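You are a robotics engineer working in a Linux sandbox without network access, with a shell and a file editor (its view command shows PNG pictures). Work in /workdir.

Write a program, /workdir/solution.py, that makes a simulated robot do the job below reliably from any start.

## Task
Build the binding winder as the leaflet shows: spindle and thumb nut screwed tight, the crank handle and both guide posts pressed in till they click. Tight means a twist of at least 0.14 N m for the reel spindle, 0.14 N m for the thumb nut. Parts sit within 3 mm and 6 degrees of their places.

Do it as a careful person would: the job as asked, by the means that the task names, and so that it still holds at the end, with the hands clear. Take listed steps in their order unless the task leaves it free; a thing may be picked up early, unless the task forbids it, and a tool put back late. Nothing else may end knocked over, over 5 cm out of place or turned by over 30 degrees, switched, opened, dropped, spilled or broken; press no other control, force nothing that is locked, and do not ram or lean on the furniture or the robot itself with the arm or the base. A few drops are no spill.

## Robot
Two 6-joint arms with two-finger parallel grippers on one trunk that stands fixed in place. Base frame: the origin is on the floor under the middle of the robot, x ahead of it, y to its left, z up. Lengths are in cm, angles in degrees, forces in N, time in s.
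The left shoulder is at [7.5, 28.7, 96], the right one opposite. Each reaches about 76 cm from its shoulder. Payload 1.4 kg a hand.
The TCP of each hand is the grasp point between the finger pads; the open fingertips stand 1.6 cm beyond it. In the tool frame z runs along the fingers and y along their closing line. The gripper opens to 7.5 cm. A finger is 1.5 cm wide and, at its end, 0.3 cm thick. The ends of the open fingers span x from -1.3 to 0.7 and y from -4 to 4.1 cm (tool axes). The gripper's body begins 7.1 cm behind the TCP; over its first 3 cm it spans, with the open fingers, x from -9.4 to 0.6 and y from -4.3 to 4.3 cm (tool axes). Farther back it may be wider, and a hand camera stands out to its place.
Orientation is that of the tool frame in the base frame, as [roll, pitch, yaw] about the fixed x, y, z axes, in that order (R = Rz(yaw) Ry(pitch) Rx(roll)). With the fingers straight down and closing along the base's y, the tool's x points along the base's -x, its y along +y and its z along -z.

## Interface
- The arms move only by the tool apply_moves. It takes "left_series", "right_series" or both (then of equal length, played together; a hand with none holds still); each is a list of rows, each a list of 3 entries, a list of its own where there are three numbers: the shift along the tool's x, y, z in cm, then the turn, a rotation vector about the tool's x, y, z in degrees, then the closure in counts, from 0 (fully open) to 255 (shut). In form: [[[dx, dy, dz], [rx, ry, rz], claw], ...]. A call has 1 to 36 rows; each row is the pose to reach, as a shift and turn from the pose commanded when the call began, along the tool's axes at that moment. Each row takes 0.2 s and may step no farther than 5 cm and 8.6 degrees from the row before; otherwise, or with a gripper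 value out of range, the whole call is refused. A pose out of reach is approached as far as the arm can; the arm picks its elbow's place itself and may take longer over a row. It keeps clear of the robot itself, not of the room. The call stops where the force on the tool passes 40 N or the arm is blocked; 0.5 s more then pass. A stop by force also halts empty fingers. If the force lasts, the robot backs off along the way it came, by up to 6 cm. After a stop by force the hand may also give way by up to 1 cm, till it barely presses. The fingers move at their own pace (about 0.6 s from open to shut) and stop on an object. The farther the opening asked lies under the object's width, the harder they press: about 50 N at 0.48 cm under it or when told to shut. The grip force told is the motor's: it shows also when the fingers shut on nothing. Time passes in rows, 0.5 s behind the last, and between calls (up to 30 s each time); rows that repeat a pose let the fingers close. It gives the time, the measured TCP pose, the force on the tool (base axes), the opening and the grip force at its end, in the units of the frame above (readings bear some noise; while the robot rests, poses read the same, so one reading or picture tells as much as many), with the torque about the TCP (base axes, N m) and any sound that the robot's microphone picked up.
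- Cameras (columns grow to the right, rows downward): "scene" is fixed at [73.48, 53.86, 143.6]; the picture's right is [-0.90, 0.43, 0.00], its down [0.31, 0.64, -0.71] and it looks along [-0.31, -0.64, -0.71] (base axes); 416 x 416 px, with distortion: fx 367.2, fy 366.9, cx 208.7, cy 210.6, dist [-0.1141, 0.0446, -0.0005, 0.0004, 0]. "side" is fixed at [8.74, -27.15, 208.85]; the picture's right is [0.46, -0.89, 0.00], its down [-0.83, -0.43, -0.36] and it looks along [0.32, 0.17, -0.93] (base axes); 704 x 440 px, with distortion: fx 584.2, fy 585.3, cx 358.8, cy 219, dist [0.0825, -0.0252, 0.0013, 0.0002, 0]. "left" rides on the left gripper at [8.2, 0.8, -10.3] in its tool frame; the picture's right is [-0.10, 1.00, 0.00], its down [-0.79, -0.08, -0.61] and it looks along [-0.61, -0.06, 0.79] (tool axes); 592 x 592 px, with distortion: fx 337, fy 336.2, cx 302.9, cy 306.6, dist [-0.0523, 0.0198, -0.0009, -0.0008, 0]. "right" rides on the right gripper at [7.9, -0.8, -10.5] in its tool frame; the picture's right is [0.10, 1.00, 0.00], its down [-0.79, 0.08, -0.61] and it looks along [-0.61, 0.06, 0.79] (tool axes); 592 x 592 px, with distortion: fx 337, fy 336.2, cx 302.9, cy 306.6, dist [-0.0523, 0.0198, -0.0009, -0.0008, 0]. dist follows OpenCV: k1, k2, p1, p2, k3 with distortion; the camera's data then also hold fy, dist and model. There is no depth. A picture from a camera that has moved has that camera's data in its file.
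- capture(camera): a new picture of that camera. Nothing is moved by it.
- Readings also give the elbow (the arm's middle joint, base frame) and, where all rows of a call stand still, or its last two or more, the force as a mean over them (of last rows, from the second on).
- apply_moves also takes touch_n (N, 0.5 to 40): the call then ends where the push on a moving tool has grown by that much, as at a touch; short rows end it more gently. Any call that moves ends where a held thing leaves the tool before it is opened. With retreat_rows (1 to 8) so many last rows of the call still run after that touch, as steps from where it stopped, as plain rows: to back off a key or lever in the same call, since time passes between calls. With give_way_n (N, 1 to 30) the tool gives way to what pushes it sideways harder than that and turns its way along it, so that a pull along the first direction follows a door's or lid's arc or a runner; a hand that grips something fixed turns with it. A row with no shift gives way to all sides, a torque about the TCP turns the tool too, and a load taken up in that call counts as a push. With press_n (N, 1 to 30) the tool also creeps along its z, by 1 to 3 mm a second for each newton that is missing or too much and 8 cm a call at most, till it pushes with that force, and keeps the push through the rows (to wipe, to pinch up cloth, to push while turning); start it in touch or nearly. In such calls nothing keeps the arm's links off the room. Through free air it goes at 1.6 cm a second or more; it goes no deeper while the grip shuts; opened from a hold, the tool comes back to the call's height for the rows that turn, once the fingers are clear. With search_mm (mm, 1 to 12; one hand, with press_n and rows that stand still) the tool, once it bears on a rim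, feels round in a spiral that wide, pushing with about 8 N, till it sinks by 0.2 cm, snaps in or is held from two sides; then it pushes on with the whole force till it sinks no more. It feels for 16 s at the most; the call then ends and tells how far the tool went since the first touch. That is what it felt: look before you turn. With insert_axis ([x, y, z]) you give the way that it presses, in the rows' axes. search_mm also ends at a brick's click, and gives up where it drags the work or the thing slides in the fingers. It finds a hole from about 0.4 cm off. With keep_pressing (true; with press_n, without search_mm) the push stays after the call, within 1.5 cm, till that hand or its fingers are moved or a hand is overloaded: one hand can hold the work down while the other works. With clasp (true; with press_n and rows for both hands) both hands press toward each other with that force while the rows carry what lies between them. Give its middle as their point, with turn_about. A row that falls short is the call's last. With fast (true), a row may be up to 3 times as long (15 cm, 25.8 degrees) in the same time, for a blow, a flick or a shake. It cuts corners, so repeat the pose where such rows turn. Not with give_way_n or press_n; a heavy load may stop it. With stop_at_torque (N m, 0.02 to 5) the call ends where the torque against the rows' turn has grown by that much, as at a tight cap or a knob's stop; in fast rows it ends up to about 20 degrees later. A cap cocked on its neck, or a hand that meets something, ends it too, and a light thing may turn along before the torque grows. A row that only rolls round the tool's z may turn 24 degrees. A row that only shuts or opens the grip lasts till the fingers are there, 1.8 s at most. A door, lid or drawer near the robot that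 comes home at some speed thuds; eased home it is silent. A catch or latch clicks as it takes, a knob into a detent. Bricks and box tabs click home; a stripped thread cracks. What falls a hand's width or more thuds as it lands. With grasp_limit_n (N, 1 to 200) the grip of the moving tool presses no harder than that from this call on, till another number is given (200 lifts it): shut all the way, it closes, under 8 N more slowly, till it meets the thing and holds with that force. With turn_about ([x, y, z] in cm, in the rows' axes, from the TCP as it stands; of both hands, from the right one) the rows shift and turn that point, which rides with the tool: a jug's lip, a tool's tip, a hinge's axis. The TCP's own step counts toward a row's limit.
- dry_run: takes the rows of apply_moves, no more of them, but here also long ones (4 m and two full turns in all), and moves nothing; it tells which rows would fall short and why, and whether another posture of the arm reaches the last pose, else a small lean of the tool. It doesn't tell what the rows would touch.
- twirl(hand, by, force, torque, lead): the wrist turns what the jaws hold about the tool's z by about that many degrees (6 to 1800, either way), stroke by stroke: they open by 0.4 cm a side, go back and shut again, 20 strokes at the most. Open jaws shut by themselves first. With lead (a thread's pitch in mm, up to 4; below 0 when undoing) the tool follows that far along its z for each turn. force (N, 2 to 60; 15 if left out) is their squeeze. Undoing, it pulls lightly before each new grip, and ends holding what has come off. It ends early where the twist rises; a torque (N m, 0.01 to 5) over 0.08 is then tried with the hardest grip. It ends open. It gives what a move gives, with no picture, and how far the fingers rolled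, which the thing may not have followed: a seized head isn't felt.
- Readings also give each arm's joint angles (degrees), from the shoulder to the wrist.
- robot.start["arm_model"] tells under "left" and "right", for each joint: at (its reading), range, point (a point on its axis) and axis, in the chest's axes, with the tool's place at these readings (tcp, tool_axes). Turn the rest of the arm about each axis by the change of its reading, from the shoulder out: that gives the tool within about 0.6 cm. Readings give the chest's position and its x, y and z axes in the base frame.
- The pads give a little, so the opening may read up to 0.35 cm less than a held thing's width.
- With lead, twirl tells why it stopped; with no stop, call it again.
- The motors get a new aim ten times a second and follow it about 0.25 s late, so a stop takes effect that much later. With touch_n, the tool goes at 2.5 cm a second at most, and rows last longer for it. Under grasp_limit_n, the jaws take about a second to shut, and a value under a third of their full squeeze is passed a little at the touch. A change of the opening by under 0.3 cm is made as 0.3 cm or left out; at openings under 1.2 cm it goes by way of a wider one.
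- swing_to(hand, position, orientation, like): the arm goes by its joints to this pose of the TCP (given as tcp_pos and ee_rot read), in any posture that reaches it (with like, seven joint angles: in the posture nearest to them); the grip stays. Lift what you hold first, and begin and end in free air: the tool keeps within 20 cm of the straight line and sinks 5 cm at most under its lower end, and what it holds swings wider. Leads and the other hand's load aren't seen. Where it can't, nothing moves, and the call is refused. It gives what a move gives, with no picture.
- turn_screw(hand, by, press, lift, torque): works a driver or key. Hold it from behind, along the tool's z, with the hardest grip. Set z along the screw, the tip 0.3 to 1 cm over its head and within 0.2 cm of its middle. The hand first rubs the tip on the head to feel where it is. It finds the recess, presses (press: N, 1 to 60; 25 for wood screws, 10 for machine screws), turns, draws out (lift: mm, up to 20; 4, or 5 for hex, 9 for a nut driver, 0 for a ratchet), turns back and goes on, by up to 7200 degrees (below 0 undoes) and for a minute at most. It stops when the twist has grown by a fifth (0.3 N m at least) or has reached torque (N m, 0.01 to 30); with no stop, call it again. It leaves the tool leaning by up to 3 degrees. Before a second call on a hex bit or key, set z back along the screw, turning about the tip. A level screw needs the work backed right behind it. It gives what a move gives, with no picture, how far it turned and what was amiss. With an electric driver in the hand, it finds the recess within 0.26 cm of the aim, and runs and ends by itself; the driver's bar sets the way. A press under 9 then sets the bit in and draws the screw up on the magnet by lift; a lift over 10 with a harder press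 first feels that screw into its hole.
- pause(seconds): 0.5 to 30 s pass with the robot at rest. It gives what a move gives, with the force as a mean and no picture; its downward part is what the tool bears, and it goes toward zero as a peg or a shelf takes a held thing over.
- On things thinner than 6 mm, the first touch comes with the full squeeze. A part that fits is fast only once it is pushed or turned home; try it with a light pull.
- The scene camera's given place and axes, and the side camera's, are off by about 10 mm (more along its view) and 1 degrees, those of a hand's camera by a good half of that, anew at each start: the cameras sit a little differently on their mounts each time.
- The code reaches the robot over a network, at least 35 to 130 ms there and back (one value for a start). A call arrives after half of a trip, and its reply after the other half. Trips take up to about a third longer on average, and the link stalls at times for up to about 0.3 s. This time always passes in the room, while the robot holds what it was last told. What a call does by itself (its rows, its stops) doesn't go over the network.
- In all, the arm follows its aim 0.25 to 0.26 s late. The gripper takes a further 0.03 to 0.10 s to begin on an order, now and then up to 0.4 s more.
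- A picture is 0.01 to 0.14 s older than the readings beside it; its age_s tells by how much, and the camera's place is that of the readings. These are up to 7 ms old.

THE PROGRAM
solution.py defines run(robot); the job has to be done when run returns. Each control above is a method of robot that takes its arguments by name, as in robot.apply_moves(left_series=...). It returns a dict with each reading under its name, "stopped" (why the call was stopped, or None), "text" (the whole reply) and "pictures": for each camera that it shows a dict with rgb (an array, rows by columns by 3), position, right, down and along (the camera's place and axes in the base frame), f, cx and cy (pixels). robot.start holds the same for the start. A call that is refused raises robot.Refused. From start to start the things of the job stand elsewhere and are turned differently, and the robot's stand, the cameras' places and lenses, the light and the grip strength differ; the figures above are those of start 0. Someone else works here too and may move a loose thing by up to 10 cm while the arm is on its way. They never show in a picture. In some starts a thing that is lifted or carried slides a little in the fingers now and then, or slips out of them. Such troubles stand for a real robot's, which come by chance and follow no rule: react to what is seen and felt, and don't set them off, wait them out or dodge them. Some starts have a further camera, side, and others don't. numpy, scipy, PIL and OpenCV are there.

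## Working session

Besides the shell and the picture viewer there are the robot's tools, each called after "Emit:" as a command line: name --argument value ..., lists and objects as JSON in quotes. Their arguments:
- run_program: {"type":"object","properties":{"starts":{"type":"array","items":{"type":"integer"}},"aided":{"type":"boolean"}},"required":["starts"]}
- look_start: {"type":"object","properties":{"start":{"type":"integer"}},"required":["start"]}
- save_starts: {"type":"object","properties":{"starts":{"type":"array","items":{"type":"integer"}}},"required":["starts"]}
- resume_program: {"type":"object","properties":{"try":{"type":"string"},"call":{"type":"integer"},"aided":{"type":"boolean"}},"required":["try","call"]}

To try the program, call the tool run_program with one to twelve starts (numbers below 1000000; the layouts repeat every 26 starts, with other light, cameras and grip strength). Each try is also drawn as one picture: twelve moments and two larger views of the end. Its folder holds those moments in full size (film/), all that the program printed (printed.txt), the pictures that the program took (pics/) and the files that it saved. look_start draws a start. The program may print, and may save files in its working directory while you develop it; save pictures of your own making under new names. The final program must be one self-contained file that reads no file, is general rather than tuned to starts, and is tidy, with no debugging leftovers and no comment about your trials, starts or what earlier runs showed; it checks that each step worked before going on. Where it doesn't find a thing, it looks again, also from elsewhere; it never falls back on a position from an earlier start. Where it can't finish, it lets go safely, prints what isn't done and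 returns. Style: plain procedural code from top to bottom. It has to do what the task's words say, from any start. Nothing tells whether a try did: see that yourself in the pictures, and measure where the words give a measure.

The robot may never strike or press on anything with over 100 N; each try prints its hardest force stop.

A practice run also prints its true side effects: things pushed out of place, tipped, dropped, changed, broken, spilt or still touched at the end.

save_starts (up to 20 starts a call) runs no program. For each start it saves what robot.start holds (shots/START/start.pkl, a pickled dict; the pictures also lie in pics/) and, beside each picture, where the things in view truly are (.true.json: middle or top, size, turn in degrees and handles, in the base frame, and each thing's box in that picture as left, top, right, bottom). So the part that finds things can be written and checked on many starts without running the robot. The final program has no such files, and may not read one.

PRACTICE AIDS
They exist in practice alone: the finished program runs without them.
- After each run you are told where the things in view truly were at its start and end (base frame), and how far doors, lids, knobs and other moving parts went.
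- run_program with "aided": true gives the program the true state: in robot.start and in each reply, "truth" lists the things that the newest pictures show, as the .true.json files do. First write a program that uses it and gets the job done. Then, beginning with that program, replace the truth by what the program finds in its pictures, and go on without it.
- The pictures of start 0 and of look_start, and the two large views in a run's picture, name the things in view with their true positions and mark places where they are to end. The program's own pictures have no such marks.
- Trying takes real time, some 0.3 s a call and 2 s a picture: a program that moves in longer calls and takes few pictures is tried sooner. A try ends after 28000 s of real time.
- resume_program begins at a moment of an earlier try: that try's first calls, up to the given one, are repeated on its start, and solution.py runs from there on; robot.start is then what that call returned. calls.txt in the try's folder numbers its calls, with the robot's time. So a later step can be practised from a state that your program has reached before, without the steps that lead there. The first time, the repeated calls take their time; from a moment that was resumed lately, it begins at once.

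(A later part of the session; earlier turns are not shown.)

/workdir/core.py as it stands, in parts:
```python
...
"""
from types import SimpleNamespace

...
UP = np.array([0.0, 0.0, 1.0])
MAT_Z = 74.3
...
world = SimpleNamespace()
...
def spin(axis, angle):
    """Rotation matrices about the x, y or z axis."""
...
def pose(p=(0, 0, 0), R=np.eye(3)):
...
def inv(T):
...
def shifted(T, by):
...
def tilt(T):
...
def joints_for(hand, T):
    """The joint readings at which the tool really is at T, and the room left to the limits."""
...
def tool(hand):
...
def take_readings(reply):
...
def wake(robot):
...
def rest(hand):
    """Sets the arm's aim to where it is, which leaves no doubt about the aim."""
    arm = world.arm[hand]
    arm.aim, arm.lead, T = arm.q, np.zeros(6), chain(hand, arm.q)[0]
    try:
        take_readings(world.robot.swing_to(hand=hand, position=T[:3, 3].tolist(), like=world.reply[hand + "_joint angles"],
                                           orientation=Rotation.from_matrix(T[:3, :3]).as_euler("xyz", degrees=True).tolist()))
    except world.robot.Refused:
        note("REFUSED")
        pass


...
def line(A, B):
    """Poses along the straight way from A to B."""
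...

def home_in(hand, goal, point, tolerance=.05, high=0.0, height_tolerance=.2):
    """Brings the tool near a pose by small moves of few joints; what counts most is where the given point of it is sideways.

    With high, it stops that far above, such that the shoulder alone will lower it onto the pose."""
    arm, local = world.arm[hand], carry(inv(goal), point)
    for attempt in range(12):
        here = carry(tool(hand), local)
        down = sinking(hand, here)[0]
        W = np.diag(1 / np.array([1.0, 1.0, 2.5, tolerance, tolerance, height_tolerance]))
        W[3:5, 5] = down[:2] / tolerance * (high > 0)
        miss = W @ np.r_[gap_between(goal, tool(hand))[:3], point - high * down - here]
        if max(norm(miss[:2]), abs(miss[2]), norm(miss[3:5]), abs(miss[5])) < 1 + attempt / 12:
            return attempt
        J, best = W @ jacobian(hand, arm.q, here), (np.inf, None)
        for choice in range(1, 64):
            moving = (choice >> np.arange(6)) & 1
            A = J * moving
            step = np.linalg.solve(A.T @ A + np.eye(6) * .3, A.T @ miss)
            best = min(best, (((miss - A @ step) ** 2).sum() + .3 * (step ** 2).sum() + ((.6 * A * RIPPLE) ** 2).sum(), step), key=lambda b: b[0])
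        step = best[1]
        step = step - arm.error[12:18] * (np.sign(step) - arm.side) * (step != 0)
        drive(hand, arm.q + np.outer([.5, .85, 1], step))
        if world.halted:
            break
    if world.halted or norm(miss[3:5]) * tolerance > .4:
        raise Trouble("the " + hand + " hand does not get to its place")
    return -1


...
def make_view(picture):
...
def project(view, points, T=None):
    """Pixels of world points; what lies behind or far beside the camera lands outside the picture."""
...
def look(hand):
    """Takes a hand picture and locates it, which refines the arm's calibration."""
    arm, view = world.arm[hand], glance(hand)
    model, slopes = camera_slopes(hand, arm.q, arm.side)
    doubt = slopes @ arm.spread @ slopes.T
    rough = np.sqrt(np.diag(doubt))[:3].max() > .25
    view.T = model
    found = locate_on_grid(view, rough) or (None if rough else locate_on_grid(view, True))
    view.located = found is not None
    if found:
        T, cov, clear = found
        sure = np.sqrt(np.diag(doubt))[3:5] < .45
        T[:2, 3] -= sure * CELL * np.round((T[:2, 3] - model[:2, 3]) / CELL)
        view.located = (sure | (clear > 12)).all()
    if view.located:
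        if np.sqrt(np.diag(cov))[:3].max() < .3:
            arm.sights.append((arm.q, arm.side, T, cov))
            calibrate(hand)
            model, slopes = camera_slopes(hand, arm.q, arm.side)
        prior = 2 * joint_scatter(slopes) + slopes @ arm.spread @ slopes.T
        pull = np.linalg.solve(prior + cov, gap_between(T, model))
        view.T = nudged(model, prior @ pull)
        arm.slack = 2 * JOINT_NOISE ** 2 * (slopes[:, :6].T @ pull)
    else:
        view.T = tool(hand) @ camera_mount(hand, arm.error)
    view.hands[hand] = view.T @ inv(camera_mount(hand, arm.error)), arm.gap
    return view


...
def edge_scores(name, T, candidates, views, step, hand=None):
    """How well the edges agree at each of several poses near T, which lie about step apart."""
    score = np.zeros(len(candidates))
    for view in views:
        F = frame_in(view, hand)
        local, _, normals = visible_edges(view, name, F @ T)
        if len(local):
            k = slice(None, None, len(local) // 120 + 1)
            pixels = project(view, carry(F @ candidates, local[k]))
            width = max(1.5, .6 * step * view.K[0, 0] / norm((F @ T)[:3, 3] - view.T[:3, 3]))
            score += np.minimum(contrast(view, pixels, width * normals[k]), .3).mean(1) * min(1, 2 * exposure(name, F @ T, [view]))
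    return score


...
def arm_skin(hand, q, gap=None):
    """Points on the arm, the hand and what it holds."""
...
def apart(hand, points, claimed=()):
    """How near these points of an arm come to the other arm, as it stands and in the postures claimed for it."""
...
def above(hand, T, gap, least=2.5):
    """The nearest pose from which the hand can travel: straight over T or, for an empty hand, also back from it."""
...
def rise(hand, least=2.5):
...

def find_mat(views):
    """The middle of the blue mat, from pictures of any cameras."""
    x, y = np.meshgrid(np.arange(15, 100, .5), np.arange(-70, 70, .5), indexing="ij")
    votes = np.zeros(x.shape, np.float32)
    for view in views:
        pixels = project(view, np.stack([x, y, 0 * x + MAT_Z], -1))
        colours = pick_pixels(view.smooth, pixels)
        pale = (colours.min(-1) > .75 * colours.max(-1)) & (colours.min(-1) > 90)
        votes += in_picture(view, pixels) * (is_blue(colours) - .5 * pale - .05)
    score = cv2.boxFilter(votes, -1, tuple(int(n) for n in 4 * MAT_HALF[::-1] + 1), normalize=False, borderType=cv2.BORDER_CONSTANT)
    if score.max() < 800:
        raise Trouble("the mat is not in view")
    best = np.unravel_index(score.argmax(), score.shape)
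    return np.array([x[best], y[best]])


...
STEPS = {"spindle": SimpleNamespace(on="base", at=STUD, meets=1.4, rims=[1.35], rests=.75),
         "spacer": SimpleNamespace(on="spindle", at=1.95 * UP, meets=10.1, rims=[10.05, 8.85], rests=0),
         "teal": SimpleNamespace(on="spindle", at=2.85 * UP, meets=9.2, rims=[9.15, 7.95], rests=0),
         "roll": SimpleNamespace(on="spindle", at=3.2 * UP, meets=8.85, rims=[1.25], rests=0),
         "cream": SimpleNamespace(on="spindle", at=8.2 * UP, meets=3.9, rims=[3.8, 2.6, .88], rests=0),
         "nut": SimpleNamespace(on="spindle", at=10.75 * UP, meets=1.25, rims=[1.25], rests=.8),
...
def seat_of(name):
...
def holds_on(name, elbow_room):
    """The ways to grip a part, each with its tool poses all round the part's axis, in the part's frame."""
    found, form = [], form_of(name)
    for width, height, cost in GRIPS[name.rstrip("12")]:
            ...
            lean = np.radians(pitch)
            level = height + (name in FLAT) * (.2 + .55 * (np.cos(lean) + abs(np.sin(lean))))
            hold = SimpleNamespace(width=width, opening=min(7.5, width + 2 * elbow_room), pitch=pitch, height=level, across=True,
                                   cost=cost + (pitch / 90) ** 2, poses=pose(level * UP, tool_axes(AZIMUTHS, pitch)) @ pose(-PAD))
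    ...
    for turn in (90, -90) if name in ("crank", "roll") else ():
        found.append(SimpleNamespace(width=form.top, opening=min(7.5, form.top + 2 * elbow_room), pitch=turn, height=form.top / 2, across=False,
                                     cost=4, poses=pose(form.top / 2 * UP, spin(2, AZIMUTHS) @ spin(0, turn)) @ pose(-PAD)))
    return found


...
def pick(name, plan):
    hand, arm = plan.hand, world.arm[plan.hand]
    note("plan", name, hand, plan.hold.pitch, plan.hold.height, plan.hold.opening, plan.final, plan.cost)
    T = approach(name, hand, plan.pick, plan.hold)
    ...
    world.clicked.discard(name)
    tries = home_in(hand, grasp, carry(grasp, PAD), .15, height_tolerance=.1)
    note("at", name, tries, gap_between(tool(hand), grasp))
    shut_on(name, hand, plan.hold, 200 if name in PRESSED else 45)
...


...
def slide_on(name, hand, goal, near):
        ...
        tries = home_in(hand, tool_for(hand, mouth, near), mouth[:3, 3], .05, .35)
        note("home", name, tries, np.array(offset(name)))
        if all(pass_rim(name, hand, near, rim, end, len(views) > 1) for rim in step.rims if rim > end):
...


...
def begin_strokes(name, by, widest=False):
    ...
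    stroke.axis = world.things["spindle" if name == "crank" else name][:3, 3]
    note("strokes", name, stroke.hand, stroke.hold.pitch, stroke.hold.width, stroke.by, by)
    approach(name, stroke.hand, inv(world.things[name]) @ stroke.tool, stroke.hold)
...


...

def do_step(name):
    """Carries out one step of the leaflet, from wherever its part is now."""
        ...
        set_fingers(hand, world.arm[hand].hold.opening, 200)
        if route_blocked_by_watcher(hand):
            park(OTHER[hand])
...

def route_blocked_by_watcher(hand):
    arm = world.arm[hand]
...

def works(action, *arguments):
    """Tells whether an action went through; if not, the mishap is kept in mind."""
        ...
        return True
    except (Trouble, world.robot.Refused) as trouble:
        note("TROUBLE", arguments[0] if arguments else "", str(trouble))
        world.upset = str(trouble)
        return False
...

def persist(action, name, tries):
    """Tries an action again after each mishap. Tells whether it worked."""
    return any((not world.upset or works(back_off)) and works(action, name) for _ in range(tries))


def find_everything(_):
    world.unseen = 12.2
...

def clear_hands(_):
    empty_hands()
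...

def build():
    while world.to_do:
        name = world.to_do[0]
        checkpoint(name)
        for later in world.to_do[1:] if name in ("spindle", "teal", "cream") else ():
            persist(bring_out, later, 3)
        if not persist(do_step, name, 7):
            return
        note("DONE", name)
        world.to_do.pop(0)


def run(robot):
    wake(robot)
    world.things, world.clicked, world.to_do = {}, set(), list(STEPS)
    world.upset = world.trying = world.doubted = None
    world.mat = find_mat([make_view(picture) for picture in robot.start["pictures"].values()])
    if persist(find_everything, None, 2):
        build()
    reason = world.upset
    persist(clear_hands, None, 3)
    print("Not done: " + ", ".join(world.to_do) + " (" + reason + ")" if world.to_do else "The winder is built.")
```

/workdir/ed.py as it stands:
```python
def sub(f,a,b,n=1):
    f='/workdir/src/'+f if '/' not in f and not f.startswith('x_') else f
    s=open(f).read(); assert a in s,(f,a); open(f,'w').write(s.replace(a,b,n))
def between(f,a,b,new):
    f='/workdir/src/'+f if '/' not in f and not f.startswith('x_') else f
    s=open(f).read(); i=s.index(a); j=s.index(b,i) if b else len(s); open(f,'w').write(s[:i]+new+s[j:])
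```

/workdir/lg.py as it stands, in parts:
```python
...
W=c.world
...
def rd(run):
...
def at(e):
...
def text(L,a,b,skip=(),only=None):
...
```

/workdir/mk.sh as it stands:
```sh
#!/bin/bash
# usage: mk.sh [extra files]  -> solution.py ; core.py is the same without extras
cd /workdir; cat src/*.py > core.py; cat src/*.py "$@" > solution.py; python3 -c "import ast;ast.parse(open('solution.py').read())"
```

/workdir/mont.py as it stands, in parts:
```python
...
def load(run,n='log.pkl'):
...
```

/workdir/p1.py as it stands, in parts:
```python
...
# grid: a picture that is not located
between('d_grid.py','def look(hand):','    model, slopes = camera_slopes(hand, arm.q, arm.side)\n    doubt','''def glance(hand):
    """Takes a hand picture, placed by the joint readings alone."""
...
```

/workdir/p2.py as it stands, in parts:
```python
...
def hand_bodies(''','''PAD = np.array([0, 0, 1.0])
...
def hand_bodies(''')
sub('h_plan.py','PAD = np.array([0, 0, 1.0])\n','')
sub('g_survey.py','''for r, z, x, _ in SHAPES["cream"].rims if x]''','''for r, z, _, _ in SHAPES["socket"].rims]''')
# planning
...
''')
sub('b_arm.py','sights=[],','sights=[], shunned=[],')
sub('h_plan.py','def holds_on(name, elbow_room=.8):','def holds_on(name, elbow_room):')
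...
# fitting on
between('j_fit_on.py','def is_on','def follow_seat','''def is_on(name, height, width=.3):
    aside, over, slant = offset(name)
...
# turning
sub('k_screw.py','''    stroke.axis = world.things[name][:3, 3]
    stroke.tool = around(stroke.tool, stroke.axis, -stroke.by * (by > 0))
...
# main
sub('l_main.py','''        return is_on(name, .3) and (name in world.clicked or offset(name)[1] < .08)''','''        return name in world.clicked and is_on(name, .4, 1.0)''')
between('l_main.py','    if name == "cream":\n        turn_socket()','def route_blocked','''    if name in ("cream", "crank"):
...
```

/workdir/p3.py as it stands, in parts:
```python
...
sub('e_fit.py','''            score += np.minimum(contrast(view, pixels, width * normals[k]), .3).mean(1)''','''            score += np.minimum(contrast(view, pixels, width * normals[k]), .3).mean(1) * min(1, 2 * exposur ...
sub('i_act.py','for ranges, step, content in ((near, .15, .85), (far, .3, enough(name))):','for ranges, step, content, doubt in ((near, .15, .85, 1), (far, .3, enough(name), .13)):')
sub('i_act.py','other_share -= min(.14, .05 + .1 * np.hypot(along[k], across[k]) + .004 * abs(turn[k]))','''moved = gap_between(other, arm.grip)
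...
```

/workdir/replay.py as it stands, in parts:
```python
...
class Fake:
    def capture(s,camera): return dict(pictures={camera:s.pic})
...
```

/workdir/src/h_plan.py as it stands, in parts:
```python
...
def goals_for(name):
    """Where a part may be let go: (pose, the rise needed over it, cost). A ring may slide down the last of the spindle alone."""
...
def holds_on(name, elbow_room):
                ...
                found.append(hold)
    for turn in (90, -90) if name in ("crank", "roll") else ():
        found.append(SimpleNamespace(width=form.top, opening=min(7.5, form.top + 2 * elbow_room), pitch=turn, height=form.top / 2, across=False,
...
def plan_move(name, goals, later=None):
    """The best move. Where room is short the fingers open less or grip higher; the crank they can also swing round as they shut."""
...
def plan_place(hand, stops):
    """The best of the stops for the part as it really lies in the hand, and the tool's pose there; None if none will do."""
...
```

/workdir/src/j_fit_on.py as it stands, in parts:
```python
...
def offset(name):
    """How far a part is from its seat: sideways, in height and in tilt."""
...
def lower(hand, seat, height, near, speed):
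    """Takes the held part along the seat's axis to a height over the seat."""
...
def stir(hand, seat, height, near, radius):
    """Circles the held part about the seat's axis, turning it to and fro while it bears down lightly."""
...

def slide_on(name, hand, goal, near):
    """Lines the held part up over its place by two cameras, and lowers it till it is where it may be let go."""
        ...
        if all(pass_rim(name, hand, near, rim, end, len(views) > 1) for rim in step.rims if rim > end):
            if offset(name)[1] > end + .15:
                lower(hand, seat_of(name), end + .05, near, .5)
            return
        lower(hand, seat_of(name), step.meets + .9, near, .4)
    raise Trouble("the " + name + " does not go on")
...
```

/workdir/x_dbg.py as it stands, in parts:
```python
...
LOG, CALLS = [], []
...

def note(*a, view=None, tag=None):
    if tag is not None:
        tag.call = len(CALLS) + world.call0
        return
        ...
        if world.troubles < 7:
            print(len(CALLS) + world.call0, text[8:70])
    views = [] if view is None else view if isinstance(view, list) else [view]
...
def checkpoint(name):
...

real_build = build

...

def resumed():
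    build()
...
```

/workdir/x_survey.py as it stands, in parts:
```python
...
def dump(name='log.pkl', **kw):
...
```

```bash
cd /workdir && python3 - <<'EOF'
from ed import *
sub('j_fit_on.py','''def slide_on(name, hand, goal, near):''','''def slide_down(name, hand, near, end):
    """Lowers a ring along the shaft in stages and works it loose where it jams. If it keeps jamming, it is left to fall."""
    jams = 0
    for height in np.linspace(offset(name)[1], end + .05, int((offset(name)[1] - end + 1.35) / 1.5) + 1)[1:]:
        lower(hand, seat_of(name), height, near, .5)
        while offset(name)[1] > height + .55:
            jams += 1
            note("jam", name, height, np.array(offset(name)), world.arm[hand].force)
            stuck = offset(name)[1]
            lower(hand, seat_of(name), stuck + .3, near, .3)
            if jams == 3:
                return
            stir(hand, seat_of(name), stuck - .2, near, .15)
            lower(hand, seat_of(name), height, near, .3)


def slide_on(name, hand, goal, near):''')
sub('j_fit_on.py','''            if offset(name)[1] > end + .15:
                lower(hand, seat_of(name), end + .05, near, .5)
            return
''','''            return slide_down(name, hand, near, end)
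''')
EOF
python3 lg.py 029_14 t 316 420 | head -70
```

```text
316 base .89 [. . .01 -. . .] [np.True_, np.True_]
316 carrier spindle .63 [-. -. -. -.01 .02 .]
316 inspect cream .80 [.03 .01 .18] T(51.7 -12.4 86.5 -90 0)
316 socket 1.02
316 DONE cream T(51.7 -12.4 86.5 -90 0)
318 confirm nut .67 [. -. . .05 -.05 -.] T(62.3 -15.8 75.0 76 0)
318 plan nut right 47.50 1.13 3.75 True 6.81
321 approach nut .69 True [.05 -.05 . -.06 .05 .01] T(62.3 -15.8 75.0 76 0)
323 at nut 1 [-.11 -.25 -.14 -.01 .03 .02]
326 sight nut .00 .72 [-.15 .57 .16 -.01 -.02 .04] 2.89 T(62.3 -15.8 82.1 76 0)
328 sight nut .00 .74 [-.13 5.25 .16 -.28 .07 .65] 2.89 T(51.9 -12.6 92.2 27 1)
333 sight nut .00 .69 [-.03 .25 .04 .03 .02 -.02] 2.89 T(51.0 -12.8 90.8 26 6)
333 base .99 [. . -.08 -.02 .01 .] [np.True_, np.True_]
333 carrier spindle .56 [-. -. -. -.01 .03 .]
335 home nut 2 [.04 1.63 .67] T(51.1 -12.7 90.3 26 5)
338 sight nut .00 .63 [.04 .06 -.05 .01 .01 -.01] 2.89 T(51.2 -12.6 89.8 26 6)
338 rim nut 1.25 .10 [.19 1.05 .28] [.1 -.2 1.9] T(51.2 -12.6 89.8 26 6)
341 sight nut .00 .65 [.03 -.04 -.04 -.05 -.03 .07] 2.89 T(51.1 -12.7 89.8 26 6)
341 rim nut 1.25 .20 [.15 1.01 .29] [4.1 2.9 -.1] T(51.1 -12.7 89.8 26 6)
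344 sight nut .00 .60 [.01 -.12 -.02 -.07 -.02 .1] 2.89 T(50.9 -12.7 89.8 26 6)
344 rim nut 1.25 .30 [.05 .99 .31] [3.3 1.9 1.] T(50.9 -12.7 89.8 26 6)
351 base .91 [. . .1 .03 -.01 .] [np.True_, np.True_]
351 carrier spindle 0 [. . . . . .]
351 inspect nut .37 [. -13.54 .15] T(47.5 -14.3 87.3 -161 180)
351 TROUBLE nut the nut does not sit in its place T(47.5 -14.3 87.3 -161 180)
359 confirm base .79 [-.02 -.01 .47 .11 .01 .] T(51.8 -8.0 76.3 -90 0)
361 confirm block .96 [.01 -.01 -.26 .02 . -.02] T(38.2 -31.5 75.2 -90 0)
365 base .94 [. . -.48 -.11 -.01 -.] [np.True_, np.True_]
365 carrier spindle 0 [. . . . . .]
365 inspect nut .37 [. -13.55 .17] T(47.5 -14.3 87.3 -161 180)
367 confirm nut 0 [. . . . . .] T(47.5 -14.3 87.3 -161 180)
367 guess nut [46.95 -15.44 86.47] .00 .58 T(47.5 -14.3 87.3 -161 180)
367 guess nut [46.99 -15.4 86.46] 1.83 .59 T(47.5 -14.3 87.3 -161 180)
367 guess nut [46.97 -15.53 88.17] 164.02 .29 T(47.5 -14.3 87.3 -161 180)
367 guess nut [47.89 -15.08 86.48] .28 .38 T(47.5 -14.3 87.3 -161 180)
367 guess nut [47.45 -15.21 87.91] 179.90 .73 T(47.5 -14.3 87.3 -161 180)
367 guess nut [46.79 -15.02 86.43] 14.16 .20 T(47.5 -14.3 87.3 -161 180)
367 guess nut [46.24 -15.26 87.74] 150.87 .34 T(47.5 -14.3 87.3 -161 180)
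367 find_in nut .73 T(47.5 -14.3 87.3 -161 180)
371 confirm nut .69 [-.45 -.32 .19 -.12 -.01 .01] T(47.5 -14.3 87.3 -161 180)
371 TROUBLE nut no grip reaches both the nut and its place T(47.5 -14.3 87.3 -161 180)
379 confirm base .75 [.01 -.04 -.01 .02 . -.01] T(51.8 -8.0 76.3 -90 0)
381 confirm block .97 [.01 -.01 .12 .01 -.01 -.01] T(38.2 -31.5 75.2 -90 0)
385 confirm nut .71 [.05 -.22 -.44 -. -.01 .01] T(47.5 -14.3 87.3 -161 180)
385 TROUBLE nut no grip reaches both the nut and its place T(47.5 -14.3 87.3 -161 180)
390 confirm base .76 [-. -. -.03 -.01 . -.] T(51.8 -8.0 76.3 -90 0)
392 confirm block .97 [.01 -.01 -.01 .02 . -.01] T(38.2 -31.5 75.2 -90 0)
396 confirm nut .69 [.39 -.17 -.35 . -.01 .] T(47.5 -14.3 87.3 -161 180)
396 TROUBLE nut no grip reaches both the nut and its place T(47.5 -14.3 87.3 -161 180)
401 confirm base .73 [-.01 -. -. .01 -. -.] T(51.8 -8.0 76.3 -90 0)
403 confirm block .97 [.01 -.01 .04 .01 . -.01] T(38.2 -31.5 75.2 -90 0)
407 confirm nut .68 [-.35 .68 -.04 .01 .01 .] T(47.5 -14.3 87.3 -161 180)
407 TROUBLE nut no grip reaches both the nut and its place T(47.5 -14.3 87.3 -161 180)
412 confirm base .74 [. -.02 .02 -. . .] T(51.8 -8.0 76.3 -90 0)
414 confirm block .96 [.02 -.01 .04 . -. -.] T(38.2 -31.5 75.2 -90 0)
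418 confirm nut .69 [.28 -.7 -.54 -.02 -.01 .01] T(47.5 -14.3 87.3 -161 180)
418 TROUBLE nut no grip reaches both the nut and its place T(47.5 -14.3 87.3 -161 180)
```

```bash
cd /workdir && python3 - <<'EOF'
from ed import *
sub('h_plan.py','''    for turn in (90, -90) if name in ("crank", "roll") else ():''','''    for hold in found[::2] if name == "nut" else ():
        found.append(SimpleNamespace(**{**vars(hold), "height": 1.6 - hold.height, "poses": pose(1.6 * UP, spin(0, 180)) @ hold.poses}))
    for turn in (90, -90) if name in ("crank", "roll") else ():''')
EOF
./mk.sh x_dbg.py; cat > t33.py <<'EOF'
from lg import *
import time
L=rd('029_14')
e=[e for e in L['log'] if e['call']==371][0]
at(e); W.arms_apart=5.8
for i in range(4):
    t=time.time()
    p=c.plan_move('nut',c.goals_for('nut'))
    print(p.hand,p.hold.pitch,p.hold.height,p.hold.opening,p.final,p.cost,len(p.stops),time.time()-t)
    if p.final or not np.isfinite(p.cost): break
    a=W.arm[p.hand]; a.held='nut'; a.grip=c.inv(p.pick); a.hold=p.hold
    ch=c.plan_place(p.hand,[(c.shifted(T,.3*c.UP),*m) for T,*m in p.stops])
    a.held=None
    W.things['nut']=c.shifted(ch[0],-.3*c.UP); print(W.things['nut'][:3,3],c.tilt(W.things['nut']),'tool pitch',180-c.tilt(ch[1]))
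EOF
python3 t33.py
```

```text
left 60.0 0.49868602791855876 4.550000000000001 False 8.53495871607143 68 3.442005157470703
[42.   22.   75.75] 90.0 tool pitch 30.00000000000003
left 57.5 1.1093800797878404 4.550000000000001 True 0.9052921738666118 1 0.15238094329833984
```

```bash
cd /workdir && cat > mkcp.py <<'EOF'
"""mkcp.py run cpname call  -> checkpoint at a logged call"""
from lg import *
L=rd(sys.argv[1]); d=pickle.load(open(L['dir']+'/'+sys.argv[2]+'.pkl','rb')); call=int(sys.argv[3])
e=[e for e in L['log'] if e['call']==call][-1]
for h,a in e['arm'].items():
    a.sights=d['arm'][h].sights; d['arm'][h]=a
d['things']=e['things']; d['call0']=call
k=call-L['call0']-1
while 'left_tcp_pos' not in L['calls'][k]['reply']: k-=1
d['reply']=L['calls'][k]['reply']
pickle.dump(d,open(L['dir']+'/cp_x_%d.pkl'%call,'wb')); print(L['dir'],d['to_do'])
EOF
python3 mkcp.py 029_14 cp_nut_316 371; sed -n 368,374p runs/029_start14/calls.txt | cut -c1-150; sed -i "s#^RESUME = .*#RESUME = '029_start14/cp_x_371'#" x_dbg.py; ./mk.sh x_dbg.py
```

```text
/workdir/runs/029_start14/ ['nut', 'crank', 'post1', 'post2']
368 1016.8 s apply_moves
369 1016.9 s capture
370 1021.9 s apply_moves
371 1022.0 s capture
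372 1023.1 s swing_to
373 1025.1 s apply_moves
374 1025.9 s swing_to
```

Emit:
resume_program --try "029_start14" --call 371 --aided true

```text
start 14: the program ran to its end; ended at 1840 s after 307 calls; force stops 0; side effects: none; picture: runs/030_start14/film.png
truly, at the start (base frame, cm): spacer ring middle [33.1, 10.2, 74.7], turned -15.0 degrees; teal reel flange middle [53.8, 16.0, 75.1], turned -156.0 degrees; pink binding roll middle [31.9, 18.1, 77.2], turned 148.0 degrees; cream reel flange middle [51.0, -42.1, 75.5], turned -26.0 degrees; reel spindle middle [37.8, -14.1, 75.5], turned -71.0 degrees; thumb nut middle [62.3, -15.8, 75.0], turned 76.0 degrees; crank handle middle [34.3, -23.4, 75.2], turned 26.0 degrees; guide post middle [38.2, -27.3, 80.3], turned -90.0 degrees; guide post middle [38.2, -31.5, 80.3], turned -90.0 degrees; post block middle [38.2, -31.5, 75.2], turned -90.0 degrees; blue class mat middle [48.2, -8.0, 74.1], turned -90.0 degrees; winder base middle [51.7, -8.0, 76.3], turned -90.0 degrees
truly, at the end (base frame, cm): spacer ring middle [51.8, -12.4, 79.5], turned -56.0 degrees; teal reel flange middle [51.8, -12.4, 80.7], turned -177.0 degrees; pink binding roll middle [51.7, -12.4, 83.2], turned 105.0 degrees; cream reel flange middle [51.7, -12.5, 86.5], turned -90.0 degrees; reel spindle middle [51.7, -12.5, 83.1], turned -109.0 degrees; thumb nut middle [51.7, -12.5, 88.6], turned 44.0 degrees; crank handle middle [51.7, -17.0, 88.5], turned -123.0 degrees; guide post middle [54.2, -1.9, 81.4], turned -60.0 degrees; guide post middle [49.2, 2.0, 81.4], turned -50.0 degrees; post block middle [38.3, -31.5, 75.2], turned -90.0 degrees
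[] None
```

```bash
cd /workdir && cp -r src old/src_v5 && sed -i "s#^RESUME = .*#RESUME = None#" x_dbg.py && python3 - <<'EOF'
from ed import *
sub('a_head.py','from types import SimpleNamespace','from contextlib import suppress\nfrom types import SimpleNamespace')
sub('b_arm.py','''    try:
        take_readings(world.robot.swing_to(''','''    with suppress(world.robot.Refused):
        take_readings(world.robot.swing_to(''')
sub('b_arm.py','''    except world.robot.Refused:
        note("REFUSED")
        pass
''','')
sub('b_arm.py','''            return attempt
''','''            return
''')
sub('b_arm.py','''does not get to its place")
    return -1
''','''does not get to its place")
''')
sub('i_act.py','tries = home_in(','home_in(')
sub('i_act.py','note("at", name, tries, ','note("at", name, ')
sub('j_fit_on.py','tries = home_in(','home_in(')
sub('j_fit_on.py','note("home", name, tries, ','note("home", name, ')
sub('d_grid.py','''    view.located = found is not None
    if found:''','''    if found:''')
sub('d_grid.py','''        view.located = (sure | (clear > 12)).all()
    if view.located:''','''        found = (sure | (clear > 12)).all()
    note(tag=view, located=bool(found))
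    if found:''')
sub('x_dbg.py','''def note(*a, view=None, tag=None):
    if tag is not None:
''','''def note(*a, view=None, tag=None, located=False):
    if tag is not None:
        tag.located = located
''')
sub('h_plan.py','pitch=pitch, ','')
sub('h_plan.py','pitch=turn, ','')
sub('i_act.py','plan.hold.pitch','180 - tilt(plan.hold.poses[0])')
sub('k_screw.py','stroke.hold.pitch','180 - tilt(stroke.hold.poses[0])')
sub('g_survey.py','''def find_mat(views):
    """The middle of the blue mat, from pictures of any cameras."""
''','''def find_mat():
    """Finds the middle of the blue mat in new pictures of all the cameras."""
''')
sub('g_survey.py','''    for view in views:
        pixels = project(view, np.stack([x, y, 0 * x + MAT_Z], -1))''','''    for camera in world.robot.start["pictures"]:
        view = make_view(world.robot.capture(camera=camera)["pictures"][camera])
        pixels = project(view, np.stack([x, y, 0 * x + MAT_Z], -1))''')
sub('g_survey.py','    return np.array([x[best], y[best]])','    world.mat = np.array([x[best], y[best]])')
between('l_main.py','def route_blocked_by_watcher','def works','')
sub('l_main.py','''def do_step(name):''','''def watcher_in_way(hand):
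    """Whether the other arm stands where this one has to rise."""
    way = joints_for(hand, line(tool(hand), above(hand, tool(hand), world.arm[hand].gap)))[0]
    return apart(hand, arm_skin(hand, way)).min() < 5.5


def do_step(name):''')
sub('l_main.py','if route_blocked_by_watcher(hand)','if watcher_in_way(hand)')
sub('l_main.py','''    except (Trouble, world.robot.Refused) as trouble:
        note("TROUBLE", arguments[0] if arguments else "", str(trouble))
''','''    except (Trouble, world.robot.Refused, ValueError, LookupError, cv2.error) as trouble:
        note("TROUBLE", arguments[0] if arguments else "", str(trouble), "" if isinstance(trouble, Trouble) else traceback.format_exc()[-700:])
''')
sub('l_main.py','def persist(action, name, tries):','def persist(tries, action, *arguments):')
sub('l_main.py','works(action, name) for','works(action, *arguments) for')
sub('l_main.py','def find_everything(_):','def find_everything():')
sub('l_main.py','def clear_hands(_):','def clear_hands():')
between('l_main.py','def build():',None,'''def build():
    """Goes through the leaflet. The reel turns at a touch, so the crank is checked once more at the end."""
    while world.to_do:
        name = world.to_do[0]
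        checkpoint(name)
        for later in world.to_do[1:] if name in ("spindle", "teal", "cream") else ():
            persist(3, bring_out, later)
        if not persist(7, do_step, name):
            return
        note("DONE", name)
        world.to_do.pop(0)
    if not persist(3, do_step, "crank"):
        world.to_do.append("crank")


def run(robot):
    wake(robot)
    world.things, world.clicked, world.to_do = {}, set(), list(STEPS)
    world.upset = world.trying = world.doubted = None
    if not any(works(find_mat) for _ in range(3)):
        print("Nothing done (" + world.upset + ")")
        return
    world.upset = None
    if persist(2, find_everything):
        build()
    reason = world.upset
    persist(3, clear_hands)
    print("Not done: " + ", ".join(world.to_do) + " (" + reason + ")" if world.to_do else "The winder is built.")
''')
between('x_dbg.py','real_build = build','def resumed','')
sub('x_dbg.py','persist(clear_hands, None, 3)','persist(3, clear_hands)')
sub('x_dbg.py',"print(len(CALLS) + world.call0, text[8:70])","print(len(CALLS) + world.call0, text[8:70], 'EXCEPTION' * ('File' in text))")
EOF
grep -n "located\|\.pitch" src/*.py; sed -n '/^def look(hand)/,/^$/p' src/d_grid.py; ./mk.sh x_dbg.py; python3 -m pyflakes core.py 2>&1 | grep -v "'note'\|'checkpoint'" | head
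```

```text
src/a_head.py:4:each hand picture is located on it, which also calibrates the arm that carries the camera.
src/d_grid.py:165:    """Fits the arm's error model to all the pictures located so far."""
src/d_grid.py:203:    note(tag=view, located=bool(found))
src/i_act.py:16:    note("approach", name, share, view.located, gap_between(T, world.things[name]), view=view)
src/j_fit_on.py:31:    note("base", share, gap_between(T, world.things["base"]), [v.located for v in views])
def look(hand):
    """Takes a hand picture and locates it, which refines the arm's calibration."""
    arm, view = world.arm[hand], glance(hand)
    model, slopes = camera_slopes(hand, arm.q, arm.side)
    doubt = slopes @ arm.spread @ slopes.T
    rough = np.sqrt(np.diag(doubt))[:3].max() > .25
    view.T = model
    found = locate_on_grid(view, rough) or (None if rough else locate_on_grid(view, True))
    if found:
        T, cov, clear = found
        sure = np.sqrt(np.diag(doubt))[3:5] < .45
        T[:2, 3] -= sure * CELL * np.round((T[:2, 3] - model[:2, 3]) / CELL)
        found = (sure | (clear > 12)).all()
    note(tag=view, located=bool(found))
    if found:
        if np.sqrt(np.diag(cov))[:3].max() < .3:
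            arm.sights.append((arm.q, arm.side, T, cov))
            calibrate(hand)
            model, slopes = camera_slopes(hand, arm.q, arm.side)
        prior = 2 * joint_scatter(slopes) + slopes @ arm.spread @ slopes.T
        pull = np.linalg.solve(prior + cov, gap_between(T, model))
        view.T = nudged(model, prior @ pull)
        arm.slack = 2 * JOINT_NOISE ** 2 * (slopes[:, :6].T @ pull)
    else:
        view.T = tool(hand) @ camera_mount(hand, arm.error)
    view.hands[hand] = view.T @ inv(camera_mount(hand, arm.error)), arm.gap
    return view
python3.13: No module named pyflakes
```

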